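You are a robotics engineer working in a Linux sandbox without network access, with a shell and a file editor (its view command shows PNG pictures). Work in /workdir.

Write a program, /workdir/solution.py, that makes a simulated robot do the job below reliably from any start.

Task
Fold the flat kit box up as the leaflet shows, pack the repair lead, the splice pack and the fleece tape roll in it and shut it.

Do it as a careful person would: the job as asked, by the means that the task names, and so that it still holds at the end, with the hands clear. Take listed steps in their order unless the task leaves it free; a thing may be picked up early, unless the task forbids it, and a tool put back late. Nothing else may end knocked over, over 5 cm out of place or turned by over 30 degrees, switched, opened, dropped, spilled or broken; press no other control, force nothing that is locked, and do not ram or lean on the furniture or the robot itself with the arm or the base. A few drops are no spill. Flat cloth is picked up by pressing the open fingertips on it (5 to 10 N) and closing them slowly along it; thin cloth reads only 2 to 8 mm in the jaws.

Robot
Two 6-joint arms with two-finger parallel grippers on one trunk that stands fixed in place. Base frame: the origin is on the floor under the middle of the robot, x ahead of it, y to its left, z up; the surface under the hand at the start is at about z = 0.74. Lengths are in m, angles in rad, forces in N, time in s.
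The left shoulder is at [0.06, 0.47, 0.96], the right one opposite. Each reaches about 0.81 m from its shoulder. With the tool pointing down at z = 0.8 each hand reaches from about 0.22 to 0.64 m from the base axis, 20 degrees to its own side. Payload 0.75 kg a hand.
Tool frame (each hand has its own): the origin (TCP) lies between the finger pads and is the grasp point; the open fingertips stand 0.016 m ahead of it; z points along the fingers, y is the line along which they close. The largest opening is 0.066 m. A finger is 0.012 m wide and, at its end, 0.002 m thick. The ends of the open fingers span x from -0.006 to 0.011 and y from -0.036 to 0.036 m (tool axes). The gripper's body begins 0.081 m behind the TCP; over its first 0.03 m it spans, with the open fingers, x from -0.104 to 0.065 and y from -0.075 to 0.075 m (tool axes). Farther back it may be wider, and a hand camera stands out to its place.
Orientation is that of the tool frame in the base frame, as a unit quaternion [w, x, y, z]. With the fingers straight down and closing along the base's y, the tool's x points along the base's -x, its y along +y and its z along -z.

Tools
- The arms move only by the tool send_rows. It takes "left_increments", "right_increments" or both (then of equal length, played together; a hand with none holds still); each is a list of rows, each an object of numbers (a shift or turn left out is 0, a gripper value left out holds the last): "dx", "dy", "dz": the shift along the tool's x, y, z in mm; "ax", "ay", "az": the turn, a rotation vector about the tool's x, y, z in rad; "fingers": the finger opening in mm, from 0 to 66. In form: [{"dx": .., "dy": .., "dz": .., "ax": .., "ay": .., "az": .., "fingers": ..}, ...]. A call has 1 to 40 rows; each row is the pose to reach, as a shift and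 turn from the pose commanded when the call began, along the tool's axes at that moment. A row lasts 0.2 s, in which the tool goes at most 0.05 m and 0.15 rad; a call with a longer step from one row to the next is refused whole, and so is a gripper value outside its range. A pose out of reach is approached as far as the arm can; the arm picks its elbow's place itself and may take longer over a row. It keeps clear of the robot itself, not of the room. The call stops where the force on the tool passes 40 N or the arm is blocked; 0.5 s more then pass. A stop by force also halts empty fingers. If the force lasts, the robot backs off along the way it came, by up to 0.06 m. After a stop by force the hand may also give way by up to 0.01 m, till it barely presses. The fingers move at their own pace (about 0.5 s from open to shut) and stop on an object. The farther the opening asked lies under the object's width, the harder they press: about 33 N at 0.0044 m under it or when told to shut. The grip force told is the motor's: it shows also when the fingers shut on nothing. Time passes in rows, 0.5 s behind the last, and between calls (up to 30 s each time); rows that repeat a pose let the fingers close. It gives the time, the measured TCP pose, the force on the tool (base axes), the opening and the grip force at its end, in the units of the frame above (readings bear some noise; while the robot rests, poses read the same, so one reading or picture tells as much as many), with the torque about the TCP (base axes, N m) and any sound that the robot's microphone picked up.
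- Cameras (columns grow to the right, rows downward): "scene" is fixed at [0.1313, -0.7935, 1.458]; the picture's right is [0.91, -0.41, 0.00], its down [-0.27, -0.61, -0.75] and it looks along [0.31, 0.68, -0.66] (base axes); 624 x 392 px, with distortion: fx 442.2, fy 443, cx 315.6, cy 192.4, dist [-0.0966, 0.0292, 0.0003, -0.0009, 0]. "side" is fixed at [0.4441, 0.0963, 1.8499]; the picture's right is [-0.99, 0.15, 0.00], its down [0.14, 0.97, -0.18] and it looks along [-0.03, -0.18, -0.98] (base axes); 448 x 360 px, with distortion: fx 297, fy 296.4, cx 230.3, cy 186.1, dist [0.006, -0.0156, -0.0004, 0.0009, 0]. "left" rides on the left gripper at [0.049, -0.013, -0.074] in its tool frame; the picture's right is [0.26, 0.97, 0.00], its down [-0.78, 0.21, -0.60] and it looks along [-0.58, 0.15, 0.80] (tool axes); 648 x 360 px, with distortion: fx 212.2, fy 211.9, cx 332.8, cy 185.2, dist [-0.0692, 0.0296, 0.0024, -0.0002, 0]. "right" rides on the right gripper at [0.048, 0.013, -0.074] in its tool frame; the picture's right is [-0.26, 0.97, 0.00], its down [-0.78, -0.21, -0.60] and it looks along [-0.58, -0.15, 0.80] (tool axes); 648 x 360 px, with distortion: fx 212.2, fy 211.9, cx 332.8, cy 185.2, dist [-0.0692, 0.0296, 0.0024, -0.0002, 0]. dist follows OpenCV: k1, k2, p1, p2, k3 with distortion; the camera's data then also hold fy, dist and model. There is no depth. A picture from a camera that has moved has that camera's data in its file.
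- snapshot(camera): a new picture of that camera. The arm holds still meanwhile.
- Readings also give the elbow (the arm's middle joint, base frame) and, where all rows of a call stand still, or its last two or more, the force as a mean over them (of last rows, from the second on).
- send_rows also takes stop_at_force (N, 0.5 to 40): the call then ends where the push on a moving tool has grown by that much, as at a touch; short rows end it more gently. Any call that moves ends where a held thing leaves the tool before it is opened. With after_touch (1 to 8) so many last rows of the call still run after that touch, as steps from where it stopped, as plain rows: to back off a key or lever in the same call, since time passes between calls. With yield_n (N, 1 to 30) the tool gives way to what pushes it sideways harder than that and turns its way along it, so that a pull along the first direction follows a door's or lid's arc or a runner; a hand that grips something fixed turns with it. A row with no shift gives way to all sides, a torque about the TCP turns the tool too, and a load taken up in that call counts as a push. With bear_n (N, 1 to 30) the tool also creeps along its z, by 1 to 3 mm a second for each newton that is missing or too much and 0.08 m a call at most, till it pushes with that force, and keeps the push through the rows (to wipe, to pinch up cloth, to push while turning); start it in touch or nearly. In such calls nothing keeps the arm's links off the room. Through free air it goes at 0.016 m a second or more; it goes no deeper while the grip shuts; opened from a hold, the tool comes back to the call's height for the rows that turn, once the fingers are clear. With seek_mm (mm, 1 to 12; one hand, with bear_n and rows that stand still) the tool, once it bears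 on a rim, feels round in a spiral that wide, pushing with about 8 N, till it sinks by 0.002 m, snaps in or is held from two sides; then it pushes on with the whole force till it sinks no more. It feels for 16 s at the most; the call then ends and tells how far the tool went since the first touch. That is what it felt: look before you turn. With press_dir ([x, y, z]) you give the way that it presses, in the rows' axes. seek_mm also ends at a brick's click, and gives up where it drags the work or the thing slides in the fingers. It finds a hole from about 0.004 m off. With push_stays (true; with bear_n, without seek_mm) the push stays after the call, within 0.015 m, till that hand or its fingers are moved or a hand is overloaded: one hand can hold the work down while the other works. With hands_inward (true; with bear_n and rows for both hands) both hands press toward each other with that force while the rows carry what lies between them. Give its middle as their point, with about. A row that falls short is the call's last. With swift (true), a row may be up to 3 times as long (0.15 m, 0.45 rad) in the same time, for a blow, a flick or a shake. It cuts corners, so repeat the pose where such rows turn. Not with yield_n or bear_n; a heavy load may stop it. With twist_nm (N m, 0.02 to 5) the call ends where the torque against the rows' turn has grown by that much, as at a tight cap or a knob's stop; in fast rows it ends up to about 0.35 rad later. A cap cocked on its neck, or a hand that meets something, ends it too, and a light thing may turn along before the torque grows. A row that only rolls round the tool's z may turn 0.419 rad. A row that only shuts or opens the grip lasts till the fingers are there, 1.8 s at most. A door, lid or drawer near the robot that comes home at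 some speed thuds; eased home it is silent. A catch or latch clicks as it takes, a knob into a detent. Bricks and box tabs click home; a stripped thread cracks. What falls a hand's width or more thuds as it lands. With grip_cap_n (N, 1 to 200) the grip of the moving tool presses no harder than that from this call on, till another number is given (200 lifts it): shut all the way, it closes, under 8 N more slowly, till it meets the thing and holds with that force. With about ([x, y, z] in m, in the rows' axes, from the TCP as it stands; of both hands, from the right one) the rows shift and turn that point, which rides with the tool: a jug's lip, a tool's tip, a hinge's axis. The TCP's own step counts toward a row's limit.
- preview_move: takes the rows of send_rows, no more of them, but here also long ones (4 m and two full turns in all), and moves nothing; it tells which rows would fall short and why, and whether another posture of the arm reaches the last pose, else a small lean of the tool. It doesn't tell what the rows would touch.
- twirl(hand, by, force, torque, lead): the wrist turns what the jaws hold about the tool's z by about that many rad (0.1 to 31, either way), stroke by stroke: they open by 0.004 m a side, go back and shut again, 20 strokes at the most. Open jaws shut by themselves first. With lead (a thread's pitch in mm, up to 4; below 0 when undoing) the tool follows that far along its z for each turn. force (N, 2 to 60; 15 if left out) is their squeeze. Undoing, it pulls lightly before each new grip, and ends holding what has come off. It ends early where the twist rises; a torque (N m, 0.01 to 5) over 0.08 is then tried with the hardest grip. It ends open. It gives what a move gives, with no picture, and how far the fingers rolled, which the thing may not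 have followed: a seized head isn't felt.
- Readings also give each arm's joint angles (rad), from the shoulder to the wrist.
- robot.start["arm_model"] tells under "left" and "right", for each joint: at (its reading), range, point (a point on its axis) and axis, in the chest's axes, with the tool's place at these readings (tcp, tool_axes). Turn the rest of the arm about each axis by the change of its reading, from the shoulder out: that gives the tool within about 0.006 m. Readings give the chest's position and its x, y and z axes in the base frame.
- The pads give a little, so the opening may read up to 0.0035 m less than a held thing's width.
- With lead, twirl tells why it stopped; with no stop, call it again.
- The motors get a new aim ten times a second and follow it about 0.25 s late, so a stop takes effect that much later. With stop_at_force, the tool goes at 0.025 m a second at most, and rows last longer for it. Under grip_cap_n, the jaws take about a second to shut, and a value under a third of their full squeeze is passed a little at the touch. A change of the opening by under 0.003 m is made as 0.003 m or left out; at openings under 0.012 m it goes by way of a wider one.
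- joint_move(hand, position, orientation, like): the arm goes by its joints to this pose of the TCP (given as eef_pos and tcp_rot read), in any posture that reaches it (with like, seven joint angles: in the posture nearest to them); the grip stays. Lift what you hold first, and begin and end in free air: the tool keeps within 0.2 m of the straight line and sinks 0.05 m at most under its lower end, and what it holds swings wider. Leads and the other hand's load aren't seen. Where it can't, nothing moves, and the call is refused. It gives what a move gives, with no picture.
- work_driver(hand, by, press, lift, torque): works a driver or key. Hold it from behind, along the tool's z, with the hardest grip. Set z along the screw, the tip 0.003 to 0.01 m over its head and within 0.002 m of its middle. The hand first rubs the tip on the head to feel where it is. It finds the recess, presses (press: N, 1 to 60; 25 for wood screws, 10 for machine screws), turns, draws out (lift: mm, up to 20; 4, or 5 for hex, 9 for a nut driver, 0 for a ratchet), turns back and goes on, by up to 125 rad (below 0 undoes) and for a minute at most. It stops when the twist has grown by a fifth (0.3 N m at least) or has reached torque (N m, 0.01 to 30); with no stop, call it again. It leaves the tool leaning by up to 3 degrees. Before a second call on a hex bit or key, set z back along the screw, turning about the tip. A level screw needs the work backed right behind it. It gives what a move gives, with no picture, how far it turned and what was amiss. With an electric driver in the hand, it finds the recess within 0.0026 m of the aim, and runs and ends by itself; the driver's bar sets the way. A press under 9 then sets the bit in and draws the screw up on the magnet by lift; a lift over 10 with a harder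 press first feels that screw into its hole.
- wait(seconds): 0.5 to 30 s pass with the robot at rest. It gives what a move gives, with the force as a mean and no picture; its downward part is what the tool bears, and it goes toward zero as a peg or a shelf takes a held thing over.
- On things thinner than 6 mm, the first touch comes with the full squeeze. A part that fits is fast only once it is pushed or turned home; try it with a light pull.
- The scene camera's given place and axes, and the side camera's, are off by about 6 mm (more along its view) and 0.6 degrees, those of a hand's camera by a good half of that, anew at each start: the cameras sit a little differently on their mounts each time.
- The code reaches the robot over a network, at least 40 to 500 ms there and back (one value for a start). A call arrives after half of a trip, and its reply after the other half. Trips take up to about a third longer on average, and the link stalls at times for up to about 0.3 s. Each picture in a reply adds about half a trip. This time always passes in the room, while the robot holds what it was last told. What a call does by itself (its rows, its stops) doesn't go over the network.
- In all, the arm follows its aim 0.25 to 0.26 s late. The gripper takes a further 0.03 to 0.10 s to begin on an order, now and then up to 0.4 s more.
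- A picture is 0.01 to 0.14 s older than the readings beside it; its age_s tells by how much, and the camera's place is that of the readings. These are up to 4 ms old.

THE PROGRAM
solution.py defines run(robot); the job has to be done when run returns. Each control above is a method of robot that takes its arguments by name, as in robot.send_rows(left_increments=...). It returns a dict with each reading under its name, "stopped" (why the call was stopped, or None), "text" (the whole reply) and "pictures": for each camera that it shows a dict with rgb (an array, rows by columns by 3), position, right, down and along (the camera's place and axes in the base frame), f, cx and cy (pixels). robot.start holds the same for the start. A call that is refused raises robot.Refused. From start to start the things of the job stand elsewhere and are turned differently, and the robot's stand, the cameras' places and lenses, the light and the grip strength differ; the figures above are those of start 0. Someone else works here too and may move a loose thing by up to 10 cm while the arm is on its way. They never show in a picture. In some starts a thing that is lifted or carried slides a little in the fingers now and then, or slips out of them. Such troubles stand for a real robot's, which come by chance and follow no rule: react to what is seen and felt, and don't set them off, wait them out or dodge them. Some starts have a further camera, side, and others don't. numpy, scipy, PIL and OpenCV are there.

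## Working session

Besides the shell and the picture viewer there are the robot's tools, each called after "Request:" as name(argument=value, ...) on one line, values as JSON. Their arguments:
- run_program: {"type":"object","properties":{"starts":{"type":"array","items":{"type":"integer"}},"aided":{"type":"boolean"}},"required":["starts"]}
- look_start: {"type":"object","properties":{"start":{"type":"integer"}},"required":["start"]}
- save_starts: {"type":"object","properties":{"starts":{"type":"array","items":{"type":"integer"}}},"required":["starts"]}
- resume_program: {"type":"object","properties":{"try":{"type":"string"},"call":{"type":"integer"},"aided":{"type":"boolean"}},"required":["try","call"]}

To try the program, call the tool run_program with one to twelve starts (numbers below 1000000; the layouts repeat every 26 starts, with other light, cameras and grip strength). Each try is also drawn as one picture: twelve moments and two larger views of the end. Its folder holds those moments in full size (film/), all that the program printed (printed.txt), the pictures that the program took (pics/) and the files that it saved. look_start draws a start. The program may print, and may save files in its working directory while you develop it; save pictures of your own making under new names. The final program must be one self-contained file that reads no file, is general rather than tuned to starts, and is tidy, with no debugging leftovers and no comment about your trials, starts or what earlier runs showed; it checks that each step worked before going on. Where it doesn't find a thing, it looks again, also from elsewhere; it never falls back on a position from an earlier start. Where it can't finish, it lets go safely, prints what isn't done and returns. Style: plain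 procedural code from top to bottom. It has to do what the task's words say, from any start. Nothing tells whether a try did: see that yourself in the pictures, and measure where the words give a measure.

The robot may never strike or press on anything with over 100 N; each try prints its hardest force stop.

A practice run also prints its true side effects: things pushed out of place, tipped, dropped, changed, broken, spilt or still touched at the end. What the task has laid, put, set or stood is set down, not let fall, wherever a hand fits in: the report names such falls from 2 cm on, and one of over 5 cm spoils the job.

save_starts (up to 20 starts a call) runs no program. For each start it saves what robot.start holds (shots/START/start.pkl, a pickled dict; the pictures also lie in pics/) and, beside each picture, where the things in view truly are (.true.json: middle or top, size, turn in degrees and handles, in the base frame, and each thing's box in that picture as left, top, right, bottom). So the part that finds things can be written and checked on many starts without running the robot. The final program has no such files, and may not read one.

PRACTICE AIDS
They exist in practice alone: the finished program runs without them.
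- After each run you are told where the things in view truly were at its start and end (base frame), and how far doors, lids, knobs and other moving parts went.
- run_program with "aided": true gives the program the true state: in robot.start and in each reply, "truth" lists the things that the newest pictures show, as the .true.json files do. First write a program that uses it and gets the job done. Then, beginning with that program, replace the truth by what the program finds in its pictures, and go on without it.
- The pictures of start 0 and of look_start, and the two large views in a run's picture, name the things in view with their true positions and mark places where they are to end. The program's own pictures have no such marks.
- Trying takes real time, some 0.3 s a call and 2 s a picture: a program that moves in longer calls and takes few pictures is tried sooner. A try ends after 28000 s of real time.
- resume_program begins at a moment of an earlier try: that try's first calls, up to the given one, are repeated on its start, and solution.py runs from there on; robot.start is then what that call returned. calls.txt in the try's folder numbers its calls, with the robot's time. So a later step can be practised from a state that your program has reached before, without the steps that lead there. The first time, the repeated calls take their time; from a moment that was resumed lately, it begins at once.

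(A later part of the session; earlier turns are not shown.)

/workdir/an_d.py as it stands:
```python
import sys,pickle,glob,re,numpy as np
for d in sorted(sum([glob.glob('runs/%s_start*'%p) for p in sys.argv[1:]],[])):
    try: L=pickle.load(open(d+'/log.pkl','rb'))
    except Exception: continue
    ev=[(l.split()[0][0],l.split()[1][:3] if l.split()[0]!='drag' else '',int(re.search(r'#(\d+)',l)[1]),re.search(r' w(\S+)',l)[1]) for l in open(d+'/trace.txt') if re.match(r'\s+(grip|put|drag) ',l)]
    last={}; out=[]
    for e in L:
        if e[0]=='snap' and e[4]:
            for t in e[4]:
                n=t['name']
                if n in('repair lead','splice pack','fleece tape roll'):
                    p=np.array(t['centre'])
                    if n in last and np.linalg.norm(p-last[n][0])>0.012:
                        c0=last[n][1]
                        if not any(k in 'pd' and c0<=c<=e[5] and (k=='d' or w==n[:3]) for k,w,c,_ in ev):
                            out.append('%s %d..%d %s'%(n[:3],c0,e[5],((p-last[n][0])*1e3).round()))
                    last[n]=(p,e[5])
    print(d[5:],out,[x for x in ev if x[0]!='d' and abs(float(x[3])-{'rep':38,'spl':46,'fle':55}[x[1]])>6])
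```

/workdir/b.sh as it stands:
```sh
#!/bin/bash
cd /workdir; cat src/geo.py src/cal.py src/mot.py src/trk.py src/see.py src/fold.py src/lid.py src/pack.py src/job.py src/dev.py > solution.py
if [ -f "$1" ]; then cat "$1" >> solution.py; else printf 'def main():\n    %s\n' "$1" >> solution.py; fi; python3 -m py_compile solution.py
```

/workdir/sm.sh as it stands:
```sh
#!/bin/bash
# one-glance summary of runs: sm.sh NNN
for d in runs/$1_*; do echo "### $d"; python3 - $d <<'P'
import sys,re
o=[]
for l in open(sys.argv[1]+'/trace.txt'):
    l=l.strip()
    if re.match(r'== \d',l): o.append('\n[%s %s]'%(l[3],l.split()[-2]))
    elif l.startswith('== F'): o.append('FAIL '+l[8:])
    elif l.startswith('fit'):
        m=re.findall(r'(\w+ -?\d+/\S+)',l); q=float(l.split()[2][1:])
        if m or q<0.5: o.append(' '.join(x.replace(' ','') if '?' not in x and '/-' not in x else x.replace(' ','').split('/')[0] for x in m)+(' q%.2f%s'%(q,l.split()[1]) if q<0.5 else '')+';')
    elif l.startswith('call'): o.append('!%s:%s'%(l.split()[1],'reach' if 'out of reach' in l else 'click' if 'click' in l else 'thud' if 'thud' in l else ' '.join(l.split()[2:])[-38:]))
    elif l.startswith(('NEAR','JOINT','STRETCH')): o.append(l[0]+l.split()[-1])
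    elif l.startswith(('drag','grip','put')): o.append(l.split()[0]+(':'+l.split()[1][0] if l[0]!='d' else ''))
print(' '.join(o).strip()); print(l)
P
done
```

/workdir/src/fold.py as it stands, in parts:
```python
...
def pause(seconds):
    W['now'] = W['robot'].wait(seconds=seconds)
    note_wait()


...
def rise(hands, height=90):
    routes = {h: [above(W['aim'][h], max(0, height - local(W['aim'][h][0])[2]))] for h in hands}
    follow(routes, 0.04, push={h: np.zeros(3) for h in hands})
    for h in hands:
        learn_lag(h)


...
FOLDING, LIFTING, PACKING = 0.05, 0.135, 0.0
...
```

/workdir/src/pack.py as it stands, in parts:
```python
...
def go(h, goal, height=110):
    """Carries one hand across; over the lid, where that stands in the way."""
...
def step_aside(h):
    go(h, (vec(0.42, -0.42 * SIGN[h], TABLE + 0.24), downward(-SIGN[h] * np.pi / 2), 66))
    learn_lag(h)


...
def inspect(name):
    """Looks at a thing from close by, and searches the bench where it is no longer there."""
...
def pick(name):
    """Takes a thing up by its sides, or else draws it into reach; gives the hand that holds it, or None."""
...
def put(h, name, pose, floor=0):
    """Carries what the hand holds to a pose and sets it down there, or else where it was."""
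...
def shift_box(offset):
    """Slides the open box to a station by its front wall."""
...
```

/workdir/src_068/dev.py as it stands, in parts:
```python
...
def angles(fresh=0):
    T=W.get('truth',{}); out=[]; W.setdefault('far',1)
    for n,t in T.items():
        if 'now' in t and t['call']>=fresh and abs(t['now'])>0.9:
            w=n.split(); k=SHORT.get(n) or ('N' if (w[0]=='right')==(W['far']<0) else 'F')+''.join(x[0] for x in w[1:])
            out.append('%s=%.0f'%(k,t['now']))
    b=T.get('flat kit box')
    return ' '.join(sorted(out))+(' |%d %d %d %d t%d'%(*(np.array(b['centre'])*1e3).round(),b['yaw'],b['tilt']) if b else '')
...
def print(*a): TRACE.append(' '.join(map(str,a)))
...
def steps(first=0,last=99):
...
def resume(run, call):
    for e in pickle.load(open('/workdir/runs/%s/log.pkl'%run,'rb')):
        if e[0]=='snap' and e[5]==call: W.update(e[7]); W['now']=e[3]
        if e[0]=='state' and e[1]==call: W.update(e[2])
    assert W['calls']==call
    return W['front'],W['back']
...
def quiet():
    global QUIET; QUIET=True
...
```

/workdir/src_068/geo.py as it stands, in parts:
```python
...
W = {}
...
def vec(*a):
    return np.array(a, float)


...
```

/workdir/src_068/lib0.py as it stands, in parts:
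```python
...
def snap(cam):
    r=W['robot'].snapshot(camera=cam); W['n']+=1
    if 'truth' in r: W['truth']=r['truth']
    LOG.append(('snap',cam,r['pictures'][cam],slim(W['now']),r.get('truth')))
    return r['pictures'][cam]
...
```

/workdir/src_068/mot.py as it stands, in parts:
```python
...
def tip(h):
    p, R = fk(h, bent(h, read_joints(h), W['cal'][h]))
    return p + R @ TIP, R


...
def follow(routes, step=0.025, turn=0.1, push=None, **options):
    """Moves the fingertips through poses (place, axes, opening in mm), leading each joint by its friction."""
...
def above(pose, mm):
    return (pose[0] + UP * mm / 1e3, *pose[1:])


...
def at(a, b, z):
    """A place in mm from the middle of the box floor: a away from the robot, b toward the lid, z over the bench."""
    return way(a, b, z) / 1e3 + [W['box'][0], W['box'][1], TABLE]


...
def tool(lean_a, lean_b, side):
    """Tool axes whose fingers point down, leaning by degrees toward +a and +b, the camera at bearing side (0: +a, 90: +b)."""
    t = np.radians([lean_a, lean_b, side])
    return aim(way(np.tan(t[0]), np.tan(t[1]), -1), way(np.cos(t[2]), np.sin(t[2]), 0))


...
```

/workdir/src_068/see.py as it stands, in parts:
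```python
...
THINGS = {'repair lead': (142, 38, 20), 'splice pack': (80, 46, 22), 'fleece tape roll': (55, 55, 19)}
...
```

Request:
run_program(starts=[107,104,109,110,111,112], aided=true)

```text
start 107: the program ran to its end; ended at 1026 s after 650 calls; force stops 0; side effects: none; picture: runs/069_start107/film.png
truly, at the start (base frame, m): flat kit box middle [0.447, 0.177, 0.741], turned 166.0 degrees; repair lead middle [0.337, 0.4, 0.75], turned 61.0 degrees; flat kit box inside top [0.447, 0.175, 0.743], turned 166.0 degrees; splice pack middle [0.569, 0.456, 0.751], turned 167.0 degrees; fleece tape roll middle [0.436, -0.308, 0.749], turned 92.0 degrees; flat kit box right lid wing middle [0.275, -0.038, 0.741], turned to 0.0 degrees (shut 90.0, open 0.0); flat kit box right back ear middle [0.296, 0.085, 0.741], turned to 0.0 degrees (shut 90.0, open 0.0); flat kit box right front ear middle [0.355, 0.33, 0.741], turned to -0.0 degrees (shut 90.0, open 0.0); flat kit box lid middle [0.389, -0.063, 0.741], turned to 0.0 degrees (shut 90.0, open 0.0); flat kit box back wall middle [0.417, 0.054, 0.741], turned to -0.0 degrees (shut 90.0, open 0.0); flat kit box inner wall middle [0.49, 0.352, 0.741], turned to 0.0 degrees (shut 90.0, open 0.0); flat kit box lid flap middle [0.361, -0.175, 0.741], turned to 0.0 degrees (shut 90.0, open 0.0); flat kit box wall top middle [0.483, 0.325, 0.741], turned to -0.0 degrees (shut 90.0, open 0.0); flat kit box right side middle [0.325, 0.206, 0.741], turned to 0.0 degrees (shut 90.0, open 0.0); flat kit box front wall middle [0.477, 0.299, 0.741], turned to -0.0 degrees (shut 90.0, open 0.0); flat kit box left lid wing middle [0.501, -0.093, 0.741], turned to 0.0 degrees (shut 90.0, open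 0.0)
truly, at the end (base frame, m): flat kit box middle [0.404, 0.003, 0.741], turned 180.0 degrees; repair lead middle [0.367, -0.002, 0.753], turned -90.0 degrees; flat kit box inside top [0.404, 0.002, 0.743], turned 180.0 degrees; splice pack middle [0.446, 0.036, 0.754], turned 90.0 degrees; fleece tape roll middle [0.443, -0.044, 0.752], turned 153.0 degrees; flat kit box wall top middle [0.404, 0.102, 0.79], turned to 81.5 degrees (shut 90.0, open 0.0); flat kit box front wall middle [0.404, 0.105, 0.766], turned to 89.5 degrees (shut 90.0, open 0.0); flat kit box back wall middle [0.403, -0.099, 0.766], turned to 87.5 degrees (shut 90.0, open 0.0); flat kit box inner wall middle [0.404, 0.098, 0.767], turned to 97.5 degrees (shut 90.0, open 0.0); flat kit box left front ear middle [0.476, 0.101, 0.766], turned to 89.6 degrees (shut 90.0, open 0.0); flat kit box lid flap middle [0.404, 0.094, 0.763], turned to 85.3 degrees (shut 90.0, open 0.0); flat kit box right front ear middle [0.332, 0.102, 0.766], turned to 89.6 degrees (shut 90.0, open 0.0); flat kit box left back ear middle [0.477, -0.095, 0.765], turned to 89.4 degrees (shut 90.0, open 0.0); flat kit box right back ear middle [0.328, -0.094, 0.766], turned to 89.5 degrees (shut 90.0, open 0.0); harness clip middle [0.779, -0.496, 0.752], turned -20.0 degrees; kit box leaflet middle [0.76, 0.18, 0.873], turned -77.0 degrees
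truly, parts that move: flat kit box right lid wing turns from 90 (shut) to 0 (open) degrees: 0 at the start, 0 to 152.6 on the way, 90.4 at the end; flat kit box right back ear turns from 90 (shut) to 0 (open) degrees: 0 at the start, -26.1 to 153.2 on the way, 89.5 at the end; flat kit box right front ear turns from 90 (shut) to 0 (open) degrees: -0 at the start, -26.1 to 136.8 on the way, 89.6 at the end; flat kit box lid turns from 90 (shut) to 0 (open) degrees: 0 at the start, -6.7 to 94.5 on the way, 94.4 at the end; flat kit box back wall turns from 90 (shut) to 0 (open) degrees: -0 at the start, -12.6 to 90.5 on the way, 87.5 at the end; flat kit box inner wall turns from 90 (shut) to 0 (open) degrees: 0 at the start, 0 to 111 on the way, 97.5 at the end; flat kit box lid flap turns from 90 (shut) to 0 (open) degrees: 0 at the start, 0 to 118.7 on the way, 85.3 at the end; flat kit box wall top turns from 90 (shut) to 0 (open) degrees: -0 at the start, -0 to 98.3 on the way, 81.5 at the end
0#16 1#81 2#202 3#267 4#332 5#501 6#537 7#604 8#643 t1026 stops 0

start 104: the program ran to its end; ended at 1318 s after 719 calls; force stops 1, the hardest at 40 N; side effects: none; picture: runs/069_start104/film.png
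truly, at the start (base frame, m): flat kit box middle [0.423, -0.054, 0.741], turned -179.0 degrees; repair lead middle [0.415, 0.324, 0.75], turned -129.0 degrees; flat kit box inside top [0.423, -0.056, 0.743], turned -179.0 degrees; splice pack middle [0.558, 0.316, 0.751], turned 127.0 degrees; fleece tape roll middle [0.518, -0.493, 0.749], turned 78.0 degrees; flat kit box right back ear middle [0.3, -0.182, 0.741], turned to 0.0 degrees (shut 90.0, open 0.0); flat kit box right side middle [0.297, -0.057, 0.741], turned to 0.0 degrees (shut 90.0, open 0.0); flat kit box back wall middle [0.425, -0.18, 0.741], turned to -0.0 degrees (shut 90.0, open 0.0); flat kit box right front ear middle [0.295, 0.071, 0.741], turned to -0.0 degrees (shut 90.0, open 0.0); flat kit box right lid wing middle [0.312, -0.306, 0.741], turned to 0.0 degrees (shut 90.0, open 0.0); flat kit box inner wall middle [0.42, 0.126, 0.741], turned to 0.0 degrees (shut 90.0, open 0.0); flat kit box wall top middle [0.42, 0.099, 0.741], turned to -0.0 degrees (shut 90.0, open 0.0); flat kit box front wall middle [0.421, 0.072, 0.741], turned to -0.0 degrees (shut 90.0, open 0.0); flat kit box lid middle [0.428, -0.3, 0.741], turned to 0.0 degrees (shut 90.0, open 0.0); flat kit box left back ear middle [0.551, -0.177, 0.741], turned to 0.0 degrees (shut 90.0, open 0.0); flat kit box left side middle [0.549, -0.052, 0.741], turned to 0.0 degrees (shut 90.0, open 0.0)
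truly, at the end (base frame, m): flat kit box middle [0.39, 0.002, 0.741], turned -180.0 degrees; repair lead middle [0.346, 0.002, 0.753], turned 91.0 degrees; flat kit box inside top [0.39, 0.0, 0.743], turned -180.0 degrees; splice pack middle [0.433, 0.037, 0.754], turned -89.0 degrees; fleece tape roll middle [0.436, -0.048, 0.752], turned 175.0 degrees; flat kit box wall top middle [0.389, 0.101, 0.79], turned to 82.0 degrees (shut 90.0, open 0.0); flat kit box front wall middle [0.389, 0.104, 0.766], turned to 89.5 degrees (shut 90.0, open 0.0); flat kit box inner wall middle [0.389, 0.097, 0.767], turned to 97.1 degrees (shut 90.0, open 0.0); flat kit box back wall middle [0.39, -0.101, 0.766], turned to 87.5 degrees (shut 90.0, open 0.0); flat kit box left front ear middle [0.462, 0.101, 0.766], turned to 89.6 degrees (shut 90.0, open 0.0); flat kit box lid flap middle [0.389, 0.092, 0.763], turned to 85.3 degrees (shut 90.0, open 0.0); flat kit box right front ear middle [0.317, 0.1, 0.766], turned to 89.6 degrees (shut 90.0, open 0.0); flat kit box left back ear middle [0.465, -0.096, 0.766], turned to 89.5 degrees (shut 90.0, open 0.0); flat kit box right back ear middle [0.315, -0.097, 0.766], turned to 89.4 degrees (shut 90.0, open 0.0)
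truly, parts that move: flat kit box right back ear turns from 90 (shut) to 0 (open) degrees: 0 at the start, -20 to 153 on the way, 89.4 at the end; flat kit box right side turns from 90 (shut) to 0 (open) degrees: 0 at the start, 0 to 143.3 on the way, 89.9 at the end; flat kit box back wall turns from 90 (shut) to 0 (open) degrees: -0 at the start, -12 to 90.5 on the way, 87.5 at the end; flat kit box right front ear turns from 90 (shut) to 0 (open) degrees: -0 at the start, -20 to 139.1 on the way, 89.6 at the end; flat kit box right lid wing turns from 90 (shut) to 0 (open) degrees: 0 at the start, 0 to 154.8 on the way, 92 at the end; flat kit box inner wall turns from 90 (shut) to 0 (open) degrees: 0 at the start, 0 to 108.2 on the way, 97.1 at the end; flat kit box wall top turns from 90 (shut) to 0 (open) degrees: -0 at the start, -0.1 to 98.3 on the way, 82 at the end; flat kit box front wall turns from 90 (shut) to 0 (open) degrees: -0 at the start, -0.1 to 90.8 on the way, 89.5 at the end
0#16 1#81 2#253 3#318 4#381 5#562 6#598 7#672 8#712 t1317 stops 1

start 109: the program ran to its end; ended at 1222 s after 669 calls; force stops 0; side effects: none; picture: runs/069_start109/film.png
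truly, at the start (base frame, m): flat kit box middle [0.379, 0.047, 0.741], turned -177.0 degrees; repair lead middle [0.352, 0.39, 0.75], turned 31.0 degrees; flat kit box inside top [0.379, 0.045, 0.743], turned -177.0 degrees; splice pack middle [0.516, 0.372, 0.751], turned 28.0 degrees; fleece tape roll middle [0.38, -0.417, 0.749], turned 105.0 degrees; flat kit box inner wall middle [0.369, 0.227, 0.741], turned to 0.0 degrees (shut 90.0, open 0.0); flat kit box wall top middle [0.37, 0.2, 0.741], turned to -0.0 degrees (shut 90.0, open 0.0); flat kit box front wall middle [0.372, 0.173, 0.741], turned to -0.0 degrees (shut 90.0, open 0.0); flat kit box left front ear middle [0.497, 0.181, 0.741], turned to -0.0 degrees (shut 90.0, open 0.0); flat kit box right front ear middle [0.246, 0.168, 0.741], turned to -0.0 degrees (shut 90.0, open 0.0); flat kit box right back ear middle [0.26, -0.085, 0.741], turned to 0.0 degrees (shut 90.0, open 0.0); flat kit box left side middle [0.504, 0.054, 0.741], turned to 0.0 degrees (shut 90.0, open 0.0); flat kit box back wall middle [0.385, -0.078, 0.741], turned to -0.0 degrees (shut 90.0, open 0.0); flat kit box right side middle [0.253, 0.04, 0.741], turned to 0.0 degrees (shut 90.0, open 0.0); flat kit box right lid wing middle [0.276, -0.208, 0.741], turned to 0.0 degrees (shut 90.0, open 0.0); flat kit box lid middle [0.392, -0.199, 0.741], turned to 0.0 degrees (shut 90.0, open 0.0)
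truly, at the end (base frame, m): flat kit box middle [0.398, 0.013, 0.741], turned -180.0 degrees; repair lead middle [0.352, -0.001, 0.753], turned -89.0 degrees; flat kit box inside top [0.398, 0.011, 0.743], turned -180.0 degrees; splice pack middle [0.438, 0.049, 0.754], turned -89.0 degrees; fleece tape roll middle [0.437, -0.031, 0.752], turned -174.0 degrees; flat kit box wall top middle [0.398, 0.111, 0.79], turned to 81.5 degrees (shut 90.0, open 0.0); flat kit box front wall middle [0.398, 0.115, 0.766], turned to 89.5 degrees (shut 90.0, open 0.0); flat kit box inner wall middle [0.398, 0.108, 0.767], turned to 97.6 degrees (shut 90.0, open 0.0); flat kit box left front ear middle [0.47, 0.112, 0.766], turned to 89.6 degrees (shut 90.0, open 0.0); flat kit box lid flap middle [0.398, 0.103, 0.766], turned to 86.0 degrees (shut 90.0, open 0.0); flat kit box right front ear middle [0.325, 0.111, 0.766], turned to 89.6 degrees (shut 90.0, open 0.0); flat kit box back wall middle [0.399, -0.09, 0.766], turned to 87.5 degrees (shut 90.0, open 0.0); harness clip middle [0.729, -0.496, 0.752], turned -20.0 degrees; flat kit box left back ear middle [0.473, -0.085, 0.766], turned to 89.4 degrees (shut 90.0, open 0.0); flat kit box right back ear middle [0.324, -0.086, 0.766], turned to 89.4 degrees (shut 90.0, open 0.0); parts bin middle [0.75, -0.52, 0.79], turned -88.0 degrees
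truly, parts that move: flat kit box inner wall turns from 90 (shut) to 0 (open) degrees: 0 at the start, 0 to 111.9 on the way, 97.6 at the end; flat kit box wall top turns from 90 (shut) to 0 (open) degrees: -0 at the start, -0 to 98.2 on the way, 81.5 at the end; flat kit box front wall turns from 90 (shut) to 0 (open) degrees: -0 at the start, -0.1 to 90.8 on the way, 89.5 at the end; flat kit box left front ear turns from 90 (shut) to 0 (open) degrees: -0 at the start, -18.9 to 141.9 on the way, 89.6 at the end; flat kit box right front ear turns from 90 (shut) to 0 (open) degrees: -0 at the start, -27.9 to 129.8 on the way, 89.6 at the end; flat kit box right back ear turns from 90 (shut) to 0 (open) degrees: 0 at the start, -27.9 to 157.9 on the way, 89.4 at the end; flat kit box left side turns from 90 (shut) to 0 (open) degrees: 0 at the start, 0 to 142.9 on the way, 89.7 at the end; flat kit box back wall turns from 90 (shut) to 0 (open) degrees: -0 at the start, -12.7 to 90.6 on the way, 87.5 at the end
0#16 1#45 2#186 3#262 4#339 5#519 6#555 7#622 8#662 t1222 stops 0

start 110: the program ran to its end; ended at 1029 s after 663 calls; force stops 0; side effects: none; picture: runs/069_start110/film.png
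truly, at the start (base frame, m): flat kit box middle [0.422, -0.007, 0.741], turned 178.0 degrees; repair lead middle [0.487, 0.393, 0.75], turned -32.0 degrees; flat kit box inside top [0.422, -0.009, 0.743], turned 178.0 degrees; splice pack middle [0.55, 0.284, 0.751], turned 5.0 degrees; fleece tape roll middle [0.373, -0.49, 0.749], turned -101.0 degrees; flat kit box back wall middle [0.416, -0.133, 0.741], turned to -0.0 degrees (shut 90.0, open 0.0); flat kit box inner wall middle [0.429, 0.173, 0.741], turned to 0.0 degrees (shut 90.0, open 0.0); flat kit box lid middle [0.411, -0.253, 0.741], turned to 0.0 degrees (shut 90.0, open 0.0); flat kit box right back ear middle [0.291, -0.127, 0.741], turned to 0.0 degrees (shut 90.0, open 0.0); flat kit box wall top middle [0.428, 0.146, 0.741], turned to -0.0 degrees (shut 90.0, open 0.0); flat kit box right front ear middle [0.302, 0.125, 0.741], turned to -0.0 degrees (shut 90.0, open 0.0); flat kit box front wall middle [0.427, 0.118, 0.741], turned to -0.0 degrees (shut 90.0, open 0.0); flat kit box right lid wing middle [0.295, -0.252, 0.741], turned to 0.0 degrees (shut 90.0, open 0.0); flat kit box left back ear middle [0.542, -0.138, 0.741], turned to 0.0 degrees (shut 90.0, open 0.0); flat kit box left lid wing middle [0.527, -0.262, 0.741], turned to 0.0 degrees (shut 90.0, open 0.0); flat kit box right side middle [0.296, -0.002, 0.741], turned to 0.0 degrees (shut 90.0, open 0.0)
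truly, at the end (base frame, m): flat kit box middle [0.404, 0.007, 0.741], turned -180.0 degrees; repair lead middle [0.363, -0.003, 0.753], turned -89.0 degrees; flat kit box inside top [0.404, 0.005, 0.743], turned -180.0 degrees; splice pack middle [0.444, 0.041, 0.754], turned -89.0 degrees; fleece tape roll middle [0.446, -0.038, 0.752], turned -7.0 degrees; flat kit box wall top middle [0.404, 0.105, 0.79], turned to 81.7 degrees (shut 90.0, open 0.0); flat kit box front wall middle [0.404, 0.108, 0.766], turned to 89.5 degrees (shut 90.0, open 0.0); flat kit box back wall middle [0.404, -0.096, 0.766], turned to 87.5 degrees (shut 90.0, open 0.0); flat kit box inner wall middle [0.404, 0.101, 0.767], turned to 97.3 degrees (shut 90.0, open 0.0); flat kit box left front ear middle [0.476, 0.105, 0.766], turned to 89.6 degrees (shut 90.0, open 0.0); flat kit box left back ear middle [0.479, -0.092, 0.766], turned to 89.4 degrees (shut 90.0, open 0.0); flat kit box lid flap middle [0.404, 0.097, 0.763], turned to 85.3 degrees (shut 90.0, open 0.0); flat kit box right front ear middle [0.331, 0.105, 0.766], turned to 89.6 degrees (shut 90.0, open 0.0); flat kit box right back ear middle [0.33, -0.092, 0.765], turned to 89.4 degrees (shut 90.0, open 0.0)
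truly, parts that move: flat kit box back wall turns from 90 (shut) to 0 (open) degrees: -0 at the start, -13.1 to 90.6 on the way, 87.5 at the end; flat kit box inner wall turns from 90 (shut) to 0 (open) degrees: 0 at the start, 0 to 110.3 on the way, 97.3 at the end; flat kit box lid turns from 90 (shut) to 0 (open) degrees: 0 at the start, -7.1 to 94.5 on the way, 94.4 at the end; flat kit box right back ear turns from 90 (shut) to 0 (open) degrees: 0 at the start, -17.6 to 155.8 on the way, 89.4 at the end; flat kit box wall top turns from 90 (shut) to 0 (open) degrees: -0 at the start, -0.1 to 98.4 on the way, 81.7 at the end; flat kit box right front ear turns from 90 (shut) to 0 (open) degrees: -0 at the start, -17.6 to 137 on the way, 89.6 at the end; flat kit box front wall turns from 90 (shut) to 0 (open) degrees: -0 at the start, -0 to 90.8 on the way, 89.5 at the end; flat kit box right lid wing turns from 90 (shut) to 0 (open) degrees: 0 at the start, 0 to 160 on the way, 95.1 at the end
0#16 1#63 2#206 3#271 4#356 5#514 6#550 7#617 8#656 t1028 stops 0

start 111: the program ran to its end; ended at 1217 s after 650 calls; force stops 0; side effects: none; picture: runs/069_start111/film.png
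truly, at the start (base frame, m): flat kit box middle [0.461, 0.111, 0.741], turned -171.0 degrees; repair lead middle [0.391, 0.46, 0.75], turned 71.0 degrees; flat kit box inside top [0.462, 0.109, 0.743], turned -171.0 degrees; splice pack middle [0.501, 0.474, 0.751], turned 141.0 degrees; fleece tape roll middle [0.514, -0.356, 0.749], turned 143.0 degrees; flat kit box inner wall middle [0.433, 0.289, 0.741], turned to 0.0 degrees (shut 90.0, open 0.0); flat kit box wall top middle [0.437, 0.262, 0.741], turned to -0.0 degrees (shut 90.0, open 0.0); flat kit box front wall middle [0.442, 0.235, 0.741], turned to -0.0 degrees (shut 90.0, open 0.0); flat kit box right front ear middle [0.318, 0.217, 0.741], turned to -0.0 degrees (shut 90.0, open 0.0); flat kit box left front ear middle [0.565, 0.256, 0.741], turned to -0.0 degrees (shut 90.0, open 0.0); flat kit box right back ear middle [0.357, -0.032, 0.741], turned to 0.0 degrees (shut 90.0, open 0.0); flat kit box right side middle [0.337, 0.091, 0.741], turned to 0.0 degrees (shut 90.0, open 0.0); flat kit box left side middle [0.586, 0.131, 0.741], turned to 0.0 degrees (shut 90.0, open 0.0); flat kit box right lid wing middle [0.386, -0.154, 0.741], turned to 0.0 degrees (shut 90.0, open 0.0); flat kit box back wall middle [0.481, -0.013, 0.741], turned to -0.0 degrees (shut 90.0, open 0.0); flat kit box lid middle [0.5, -0.132, 0.741], turned to 0.0 degrees (shut 90.0, open 0.0)
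truly, at the end (base frame, m): flat kit box middle [0.402, 0.004, 0.741], turned 180.0 degrees; repair lead middle [0.359, -0.004, 0.753], turned -90.0 degrees; flat kit box inside top [0.402, 0.002, 0.743], turned 180.0 degrees; splice pack middle [0.444, 0.036, 0.754], turned 90.0 degrees; fleece tape roll middle [0.44, -0.041, 0.752], turned -148.0 degrees; flat kit box wall top middle [0.402, 0.103, 0.79], turned to 82.3 degrees (shut 90.0, open 0.0); flat kit box front wall middle [0.403, 0.106, 0.766], turned to 89.5 degrees (shut 90.0, open 0.0); flat kit box inner wall middle [0.402, 0.099, 0.767], turned to 96.8 degrees (shut 90.0, open 0.0); flat kit box back wall middle [0.402, -0.099, 0.766], turned to 87.5 degrees (shut 90.0, open 0.0); flat kit box left front ear middle [0.475, 0.102, 0.766], turned to 89.6 degrees (shut 90.0, open 0.0); flat kit box lid flap middle [0.402, 0.094, 0.763], turned to 85.3 degrees (shut 90.0, open 0.0); flat kit box right front ear middle [0.33, 0.103, 0.766], turned to 89.6 degrees (shut 90.0, open 0.0); flat kit box left back ear middle [0.476, -0.095, 0.766], turned to 89.4 degrees (shut 90.0, open 0.0); harness clip middle [0.779, -0.446, 0.752], turned -20.0 degrees
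truly, parts that move: flat kit box inner wall turns from 90 (shut) to 0 (open) degrees: 0 at the start, 0 to 110.3 on the way, 96.8 at the end; flat kit box wall top turns from 90 (shut) to 0 (open) degrees: -0 at the start, -0 to 98.3 on the way, 82.3 at the end; flat kit box front wall turns from 90 (shut) to 0 (open) degrees: -0 at the start, -0.1 to 90.9 on the way, 89.5 at the end; flat kit box right front ear turns from 90 (shut) to 0 (open) degrees: -0 at the start, -23.4 to 136.7 on the way, 89.6 at the end; flat kit box left front ear turns from 90 (shut) to 0 (open) degrees: -0 at the start, -27.6 to 141 on the way, 89.6 at the end; flat kit box right back ear turns from 90 (shut) to 0 (open) degrees: 0 at the start, -23.3 to 153.8 on the way, 89.4 at the end; flat kit box right side turns from 90 (shut) to 0 (open) degrees: 0 at the start, 0 to 144.5 on the way, 89.7 at the end; flat kit box left side turns from 90 (shut) to 0 (open) degrees: 0 at the start, 0 to 146.1 on the way, 89.6 at the end
0#16 1#63 2#204 3#269 4#334 5#492 6#528 7#603 8#643 t1216 stops 0

start 112: the program ran to its end; ended at 1035 s after 650 calls; force stops 0; side effects: none; picture: runs/069_start112/film.png
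truly, at the start (base frame, m): flat kit box middle [0.457, -0.111, 0.741], turned 36.0 degrees; repair lead middle [0.344, 0.404, 0.75], turned 124.0 degrees; flat kit box inside top [0.456, -0.11, 0.743], turned 36.0 degrees; splice pack middle [0.473, 0.462, 0.751], turned -110.0 degrees; fleece tape roll middle [0.457, -0.417, 0.749], turned 39.0 degrees; flat kit box right lid wing middle [0.403, 0.159, 0.741], turned to 0.0 degrees (shut 90.0, open 0.0); flat kit box lid flap middle [0.243, 0.181, 0.741], turned to 0.0 degrees (shut 90.0, open 0.0); flat kit box lid middle [0.311, 0.087, 0.741], turned to -0.0 degrees (shut 90.0, open 0.0); flat kit box left back ear middle [0.282, -0.084, 0.741], turned to 0.0 degrees (shut 90.0, open 0.0); flat kit box left side middle [0.356, -0.185, 0.741], turned to 0.0 degrees (shut 90.0, open 0.0); flat kit box back wall middle [0.382, -0.01, 0.741], turned to -0.0 degrees (shut 90.0, open 0.0); flat kit box right back ear middle [0.484, 0.064, 0.741], turned to 0.0 degrees (shut 90.0, open 0.0); flat kit box left lid wing middle [0.216, 0.022, 0.741], turned to 0.0 degrees (shut 90.0, open 0.0); flat kit box left front ear middle [0.431, -0.288, 0.741], turned to 0.0 degrees (shut 90.0, open 0.0); flat kit box front wall middle [0.531, -0.212, 0.741], turned to -0.0 degrees (shut 90.0, open 0.0); flat kit box right side middle [0.558, -0.037, 0.741], turned to 0.0 degrees (shut 90.0, open 0.0)
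truly, at the end (base frame, m): flat kit box middle [0.396, -0.002, 0.741], turned 1.0 degrees; repair lead middle [0.353, 0.005, 0.753], turned 91.0 degrees; flat kit box inside top [0.396, -0.001, 0.743], turned 1.0 degrees; splice pack middle [0.434, 0.041, 0.754], turned 90.0 degrees; fleece tape roll middle [0.436, -0.046, 0.752], turned 121.0 degrees; flat kit box wall top middle [0.397, -0.101, 0.79], turned to 81.9 degrees (shut 90.0, open 0.0); flat kit box front wall middle [0.397, -0.104, 0.766], turned to 89.5 degrees (shut 90.0, open 0.0); flat kit box inner wall middle [0.397, -0.097, 0.767], turned to 97.5 degrees (shut 90.0, open 0.0); flat kit box back wall middle [0.395, 0.1, 0.766], turned to 87.5 degrees (shut 90.0, open 0.0); flat kit box right front ear middle [0.469, -0.1, 0.766], turned to 89.6 degrees (shut 90.0, open 0.0); flat kit box right back ear middle [0.47, 0.097, 0.766], turned to 89.4 degrees (shut 90.0, open 0.0); flat kit box lid flap middle [0.397, -0.093, 0.763], turned to 85.0 degrees (shut 90.0, open 0.0); flat kit box left front ear middle [0.325, -0.101, 0.765], turned to 89.6 degrees (shut 90.0, open 0.0); flat kit box left back ear middle [0.321, 0.095, 0.765], turned to 89.4 degrees (shut 90.0, open 0.0); harness clip middle [0.779, -0.496, 0.752], turned -20.0 degrees
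truly, parts that move: flat kit box right lid wing turns from 90 (shut) to 0 (open) degrees: 0 at the start, 0 to 165.3 on the way, 97.5 at the end; flat kit box lid flap turns from 90 (shut) to 0 (open) degrees: 0 at the start, 0 to 110.6 on the way, 85 at the end; flat kit box lid turns from 90 (shut) to 0 (open) degrees: -0 at the start, -8 to 94.5 on the way, 94.4 at the end; flat kit box left back ear turns from 90 (shut) to 0 (open) degrees: 0 at the start, -19.4 to 154.4 on the way, 89.4 at the end; flat kit box left side turns from 90 (shut) to 0 (open) degrees: 0 at the start, 0 to 143.1 on the way, 90.2 at the end; flat kit box back wall turns from 90 (shut) to 0 (open) degrees: -0 at the start, -13.2 to 90.6 on the way, 87.5 at the end; flat kit box right back ear turns from 90 (shut) to 0 (open) degrees: 0 at the start, -34.4 to 158 on the way, 89.4 at the end; flat kit box left lid wing turns from 90 (shut) to 0 (open) degrees: 0 at the start, 0 to 156.4 on the way, 92.8 at the end
0#16 1#74 2#184 3#249 4#321 5#500 6#536 7#603 8#643 t1035 stops 0
```

```bash
cd /workdir && ./sm.sh 069 | cut -c1-260 | grep -v "^\[0\|^== end"; grep -h "== end" runs/069*/trace.txt; python3 an_d.py 069 | sed 's/[a-z]* [0-9]*\.\.[0-9]* \[ *-\?[0-9]\. *-\?[0-9]\. *[23][0-9]\.\]//g' | cut -c1-200
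```

```text
### runs/069_start104
[1 #16] grip:r put:r grip:s put:s 
[2 #81] nesi11; !130:ed in row 3 (left hand): force at 40 N nesi12; nesi24; N183 N184 N185 N186 nesi85/85 nefrea-8 nebaea-8; fasi21; fasi88/87 fafrea-13 fabaea-12; 
[3 #253] nesi83 fasi82/81 nefrea84/82 fafrea85/84; nesi86 fasi87 nebaea85/91 fabaea89/94; 
[4 #318] fr41/40; !373:click 
[5 #381] newi19; newi92/92; fawi19; fawi96/96; fl21/23; fl62/61; 
[6 #562] ba37 li-1; 
[7 #598] grip:r put:r grip:s put:s grip:f put:f 
[8 #672] ba37 li-2; ba83/88 li95/94;
### runs/069_start107
[1 #16] grip:r put:r grip:f put:f 
[2 #81] nesi16; N133 N134 N135 nesi86/86 nefrea-11 nebaea-12; fasi22; fasi96/95 fafrea-42 fabaea-39; 
[3 #202] nesi83 fasi85/84 nefrea81/81 fafrea91/88; nesi88 fasi92 nebaea83/91 fabaea89/97; 
[4 #267] fr39/39; !324:click 
[5 #332] newi21; newi91/91; fawi22; fawi95/94; fl21/23; fl65/66; 
[6 #501] ba38 li-3; 
[7 #537] grip:r put:r grip:s put:s  q0.48#580; grip:f put:f 
[8 #604] ba39 li-4; N624 ba87/88 li91/94;
### runs/069_start109
[1 #16] 
[2 #45] nesi11; nesi22; nesi87/87 nefrea-14 nebaea-12; fasi22; fasi86/85 fafrea-7 fabaea-7; 
[3 #186] nesi85 fasi80 nefrea77/77 fafrea85/84; nesi87 fasi86/85 nebaea87/94 fabaea86/92; 
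[4 #262] fr41/40; !331:click 
[5 #339] newi21; newi91/91; fawi17; fawi97/96; fl21/23; fl61/59; 
[6 #519] ba39 li-5; 
[7 #555] grip:r put:r grip:s put:s grip:f put:f 
[8 #622] ba39 li-5; ba86/88 li92/94;
### runs/069_start110
[1 #16] grip:s put:s 
[2 #63] nesi10; nesi22; nesi84 nefrea-5 nebaea-5; fasi21; fasi86/86 fafrea-9 fabaea-9; 
[3 #206] nesi83 fasi80/79 nefrea81/81 fafrea87/86; nesi86 fasi87/86 nebaea85/93 fabaea86/92; 
[4 #271] fr40/39; !348:click 
[5 #356] newi19; newi94/96; fawi22; fawi96/95; fl20/23; fl63/64; 
[6 #514] ba38 li-2; 
[7 #550] grip:r put:r  q0.47#571; grip:s put:s  q0.47#593; grip:f put:f 
[8 #617] ba38 li-3; ba87/88 li91/94;
### runs/069_start111
[1 #16] grip:f put:f 
[2 #63] nesi3; nesi22; nesi87/86 nefrea-10 nebaea-9; N152 fasi20; fasi88/87 fafrea-12 fabaea-12; 
[3 #204] nesi84 fasi82/81 nefrea81/81 fafrea86/84; nesi87 fasi88 nebaea84/92 fabaea83/92; 
[4 #269] fr40/39; !326:click 
[5 #334] newi21; newi93/92; fawi20; fawi96/95; fl22/24; fl65/64; 
[6 #492] ba39 li-3; 
[7 #528] grip:r put:r grip:s put:s  q0.45#579;  q0.45#579; grip:f put:f 
[8 #603] ba38 li-3; ba87/88 li91/94;
### runs/069_start112
[1 #16] grip:r put:r 
[2 #74] nesi13; nesi84/85 nefrea-7 nebaea-8; fasi24; fasi88 fafrea-17 fabaea-15; 
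[3 #184] nesi82 fasi82/81 nefrea82/84 fafrea82/83; nesi86 fasi89 nebaea91/92 fabaea93/94; 
[4 #249] fr41/40; !313:click 
[5 #321] newi23/24; newi93/93; fawi20; fawi99/98; fl24/24; fl66/63; 
[6 #500] ba33 li4; 
[7 #536] grip:r put:r grip:s put:s grip:f put:f 
[8 #603] ba34 li3; ba83/88 li95/94;
== end Fbe=90 Ffe=90 Nbe=89 Nfe=90 bw=88 flap=85 fw=90 in=97 top=82 |390 2 741 -180 t0
== end Fbe=89 Ffe=90 Nbe=90 Nfe=90 bw=88 flap=85 fw=90 in=98 top=82 |404 3 741 180 t0
== end Fbe=89 Ffe=90 Nbe=89 Nfe=90 bw=88 flap=86 fw=90 in=98 top=82 |398 13 741 -180 t0
== end Fbe=89 Ffe=90 Nbe=89 Nfe=90 bw=88 flap=85 fw=90 in=97 top=82 |404 7 741 -180 t0
== end Fbe=89 Ffe=90 Nfe=90 bw=88 flap=85 fw=90 in=97 top=82 |402 4 741 180 t0
== end Fbe=89 Ffe=90 Nbe=89 Nfe=90 bw=88 flap=85 fw=90 in=98 top=82 |396 -2 741 1 t0
069_start104 ['', '', 'fle 645..647 [57. 13.  1.]', 'fle 647..652 [28.  6. -1.]', ''] []
069_start107 ['', '', ''] []
069_start109 ['', '', ''] []
069_start110 ['', '', ''] []
069_start111 ['', 'spl 553..555 [67. 10.  0.]', '', ''] []
069_start112 ['', '', ''] []
```

```bash
cd /workdir && cat > src/t1.py <<'E'
def main():
    quiet(); resume('069_start107',537)
    n='fleece tape roll'; old=W['things'][n]
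    shift_box(LIFTING); inspect(n); h=pick(n); put(h,n,vec(0.41,-0.29,np.pi)); step_aside(h); shift_box(PACKING)
    W['things'][n]=vec(0.43,-0.39,0)
    steps(7,7)
    # push the lid flat
    h=W['back']; step_aside(W['front'])
    go(h,(at(0,240,200),tool(0,0,90),20)); follow({h:[(at(0,240,120),None,None),(at(0,265,60),None,None),(at(0,270,14),None,None)]},step=0.01); pause(3); rise([h],200)
    snap('scene'); print('pushed',angles(W['calls']))
    steps(8,8)
E
./b.sh src/t1.py
```

```text
(no output)
```

Request:
resume_program(try="069_start107", call=537, aided=true)

```text
start 107: the program ran to its end; ended at 1268 s after 260 calls; force stops 0; side effects: none; picture: runs/070_start107/film.png
truly, at the start (base frame, m): flat kit box middle [0.447, 0.177, 0.741], turned 166.0 degrees; repair lead middle [0.337, 0.4, 0.75], turned 61.0 degrees; flat kit box inside top [0.447, 0.175, 0.743], turned 166.0 degrees; splice pack middle [0.569, 0.456, 0.751], turned 167.0 degrees; fleece tape roll middle [0.436, -0.308, 0.749], turned 92.0 degrees; flat kit box right lid wing middle [0.275, -0.038, 0.741], turned to 0.0 degrees (shut 90.0, open 0.0); flat kit box right back ear middle [0.296, 0.085, 0.741], turned to 0.0 degrees (shut 90.0, open 0.0); flat kit box right front ear middle [0.355, 0.33, 0.741], turned to -0.0 degrees (shut 90.0, open 0.0); flat kit box lid middle [0.389, -0.063, 0.741], turned to 0.0 degrees (shut 90.0, open 0.0); flat kit box back wall middle [0.417, 0.054, 0.741], turned to -0.0 degrees (shut 90.0, open 0.0); flat kit box inner wall middle [0.49, 0.352, 0.741], turned to 0.0 degrees (shut 90.0, open 0.0); flat kit box lid flap middle [0.361, -0.175, 0.741], turned to 0.0 degrees (shut 90.0, open 0.0); flat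 kit box wall top middle [0.483, 0.325, 0.741], turned to -0.0 degrees (shut 90.0, open 0.0); flat kit box right side middle [0.325, 0.206, 0.741], turned to 0.0 degrees (shut 90.0, open 0.0); flat kit box front wall middle [0.477, 0.299, 0.741], turned to -0.0 degrees (shut 90.0, open 0.0); flat kit box left lid wing middle [0.501, -0.093, 0.741], turned to 0.0 degrees (shut 90.0, open 0.0)
truly, at the end (base frame, m): flat kit box middle [0.398, 0.009, 0.741], turned -180.0 degrees; repair lead middle [0.346, 0.001, 0.753], turned -83.0 degrees; flat kit box inside top [0.398, 0.008, 0.743], turned -180.0 degrees; splice pack middle [0.44, 0.045, 0.754], turned 90.0 degrees; fleece tape roll middle [0.437, -0.036, 0.752], turned 116.0 degrees; flat kit box wall top middle [0.398, 0.108, 0.79], turned to 83.1 degrees (shut 90.0, open 0.0); flat kit box front wall middle [0.398, 0.111, 0.766], turned to 89.4 degrees (shut 90.0, open 0.0); flat kit box inner wall middle [0.398, 0.104, 0.767], turned to 96.0 degrees (shut 90.0, open 0.0); flat kit box left front ear middle [0.47, 0.108, 0.766], turned to 89.6 degrees (shut 90.0, open 0.0); flat kit box back wall middle [0.398, -0.093, 0.766], turned to 87.5 degrees (shut 90.0, open 0.0); flat kit box lid flap middle [0.398, 0.099, 0.763], turned to 85.3 degrees (shut 90.0, open 0.0); flat kit box right front ear middle [0.325, 0.107, 0.766], turned to 89.6 degrees (shut 90.0, open 0.0); flat kit box left back ear middle [0.473, -0.089, 0.765], turned to 89.4 degrees (shut 90.0, open 0.0); flat kit box right back ear middle [0.324, -0.089, 0.766], turned to 89.5 degrees (shut 90.0, open 0.0); harness clip middle [0.779, -0.496, 0.752], turned -20.0 degrees
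truly, parts that move: flat kit box right lid wing turns from 90 (shut) to 0 (open) degrees: 0 at the start, 0 to 152.6 on the way, 90.3 at the end; flat kit box right back ear turns from 90 (shut) to 0 (open) degrees: 0 at the start, -26.1 to 153.2 on the way, 89.5 at the end; flat kit box right front ear turns from 90 (shut) to 0 (open) degrees: -0 at the start, -26.1 to 136.8 on the way, 89.6 at the end; flat kit box lid turns from 90 (shut) to 0 (open) degrees: 0 at the start, -6.7 to 94.5 on the way, 94.4 at the end; flat kit box back wall turns from 90 (shut) to 0 (open) degrees: -0 at the start, -12.6 to 90.5 on the way, 87.5 at the end; flat kit box inner wall turns from 90 (shut) to 0 (open) degrees: 0 at the start, 0 to 111 on the way, 96 at the end; flat kit box lid flap turns from 90 (shut) to 0 (open) degrees: 0 at the start, 0 to 121.2 on the way, 85.3 at the end; flat kit box wall top turns from 90 (shut) to 0 (open) degrees: -0 at the start, -0 to 98.3 on the way, 83.1 at the end
7#710 t1089 stops 0
8#790 t1268 stops 0
```

```bash
cd /workdir && grep -v "^tuck\|^lid\|^stop\|^on \|^off\|^home\|^free\|^60\|^under" runs/070_start107/trace.txt | cut -c1-130 | tail -62
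```

```text
  front #546 w8.3 g27 F9
fit #551 q0.72 399 135 179.5 d2 2 -0.5 ba 36/36 li -2/-1?
  spot #553 fleece 0.63 [ 442. -419.] 0 d [ 1. -0.] z749 t0
  spot #555 fleece 0.66 [ 442. -419.] 0 d [ 1. -0.] z749 t0
  grip fleece tape roll #559 w54.7 g17 F6
  put fleece tape roll #565 w54.3 g16 F8
fit #571 q0.74 400 136 179.6 d3 3 -0.4 ba 35/36 li -1/-1?
  front #577 w8.3 g27 F7
fit #582 q0.74 402 1 180.3 d3 1 -0.7 ba 37/36? li -3/-1
== 7 pack the three things #582 t916
  spot #585 repair 0.82 [360. 461.] 0 d [1. 1.] z750 t0
  spot #587 repair 0.72 [360. 460.] 0 d [1. 0.] z750 t0
  grip repair lead #591 w37.4 g17 F8
  spot #597 repair 0.82 [357. 460.] 0 d [1. 0.] z750 t0
  spot #599 repair 0.76 [357. 459.] 0 d [ 1. -1.] z750 t0
  grip repair lead #603 w37.4 g16 F6
fit #606 q0.83 402 2 180.6 d3 2 -0.4
  put repair lead #611 w37.4 g16 F15
fit #615 q0.61 403 2 180.4 d4 2 -0.6
  spot #616 repair 0.80 [363.  -6.] 272 d [5. 1.] z753 t0
  spot #619 splice 0.85 [572. 457.] 168 d [3. 1.] z751 t0
  spot #621 splice 0.81 [574. 457.] 168 d [5. 1.] z751 t0
  grip splice pack #625 w44.5 g18 F11
fit #628 q0.84 403 2 180.4 d4 2 -0.6
  put splice pack #633 w44.5 g18 F20
fit #637 q0.49 403 2 180.3 d4 2 -0.7
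  spot #638 repair 0.78 [363.  -5.] 272 d [5. 2.] z753 t0
  spot #638 splice 0.89 [447.  34.] 89 d [ 6. -1.] z754 t0
  spot #641 fleece 0.64 [ 411. -290.] 0 d [ 2. -0.] z749 t0
fit #644 q0.77 402 1 180.1 d3 1 -0.9 ba 37/36? li -4/-1
  front #650 w8.3 g27 F13
fit #655 q0.79 399 136 179.9 d3 1 -0.1 ba 36/35 li -3/-1?
  spot #657 fleece 0.63 [ 410. -291.] 0 d [ 1. -1.] z749 t0
  spot #659 fleece 0.67 [ 410. -291.] 0 d [ 1. -1.] z749 t0
  grip fleece tape roll #663 w54.6 g18 F6
  put fleece tape roll #669 w54.6 g18 F18
  spot #673 fleece 0.62 [ 395. -419.] 0 d [ 1. -0.] z749 t0
fit #676 q0.78 399 136 180.0 d3 1 0.0 ba 36/35 li -3/-1?
  front #682 w8.3 g27 F14
fit #687 q0.80 402 4 180.2 d2 2 0.2 ba 37/35? li -5/-1
  spot #690 fleece 0.64 [ 395. -419.] 0 d [ 1. -0.] z749 t0
  spot #692 fleece 0.67 [ 395. -419.] 0 d [ 1. -0.] z749 t0
  grip fleece tape roll #696 w54.6 g18 F5
fit #699 q0.86 401 6 180.0 d1 4 0.0
  put fleece tape roll #704 w54.5 g18 F24
fit #708 q0.70 402 3 180.0 d2 1 -0.0
  spot #709 repair 0.72 [361.  -6.] 268 d [ 3. -1.] z753 t0
  spot #709 fleece 0.58 [441. -42.] 0 d [ 2. -1.] z752 t0
== True Fbe=96 Flw=94 Fs=90 Nbe=90 Nlw=90 Ns=89 bw=35 fw=89 in=96 lid=-1 top=82 |400 2 741 -180 t0
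pushed Fbe=96 Flw=94 Fs=90 Nbe=90 Nlw=90 Ns=89 bw=6 flap=65 fw=89 lid=-3 top=82 |400 2 741 -180 t0
== 8 shut the lid #716 t1108
fit #719 q0.76 402 3 180.1 d2 1 0.1 ba 8/6? li -5/-3?
  NEAR 11 call 727
fit #730 q0.79 400 48 180.3 d3 1 -0.7
  front #739 w8.3 g27 F7
fit #754 q0.79 398 4 179.7 d2 1 -0.3 ba 39/0? li -4/-1
  front #760 w8.3 g27 F8
fit #789 q0.83 401 10 180.1 d3 1 0.1 ba 86/88 li 93/94
  spot #789 repair 0.20 [ 437. -101.] 0 d [  91. -102.] z753 t0
  spot #789 fleece 0.14 [369. -92.] 0 d [-68. -56.] z752 t0
== True Fbe=89 Ffe=90 Nbe=90 Nfe=90 Nlw=90 bw=88 flap=85 fw=89 in=96 lid=94 top=83 |398 9 741 -180 t0
== end Fbe=89 Ffe=90 Nbe=90 Nfe=90 bw=88 flap=85 fw=89 in=96 top=83 |398 9 741 -180 t0
```

```bash
cd /workdir && cat > src/t2.py <<'E'
_put=put; ONCE=set()
def put(h,name,pose,floor=0):
    if name not in ONCE:
        ONCE.add(name)
        if name=='fleece tape roll':
            follow({h:[above(W['aim'][h],120),(at(0,400,235),tool(0,0,180),None),(at(0,250,235),None,None)]},0.04,0.14)
        elif name=='repair lead':
            follow({h:[above(W['aim'][h],50),(at(-30,-120,80),tool(0,0,-60),None)]},0.04,0.14)
        else:
            follow({h:[above(W['aim'][h],50),(at(40,-180,80),None,None)]},0.04,0.14)
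        W['load']=None
        follow({h:[(W['aim'][h][0],None,66)]*3+[(W['aim'][h][0],None,0)]*4})
        W['things'][name]=vec(*tip(h)[0][:2],0)
        follow({h: [(W['aim'][h][0], None, THINGS[name][1] + 14)] * 3}); rise([h],75)
        return
    _put(h,name,pose,floor)
def main():
    quiet(); resume('069_start110',550)
    steps(7,8)
E
./b.sh src/t2.py
```

```text
(no output)
```

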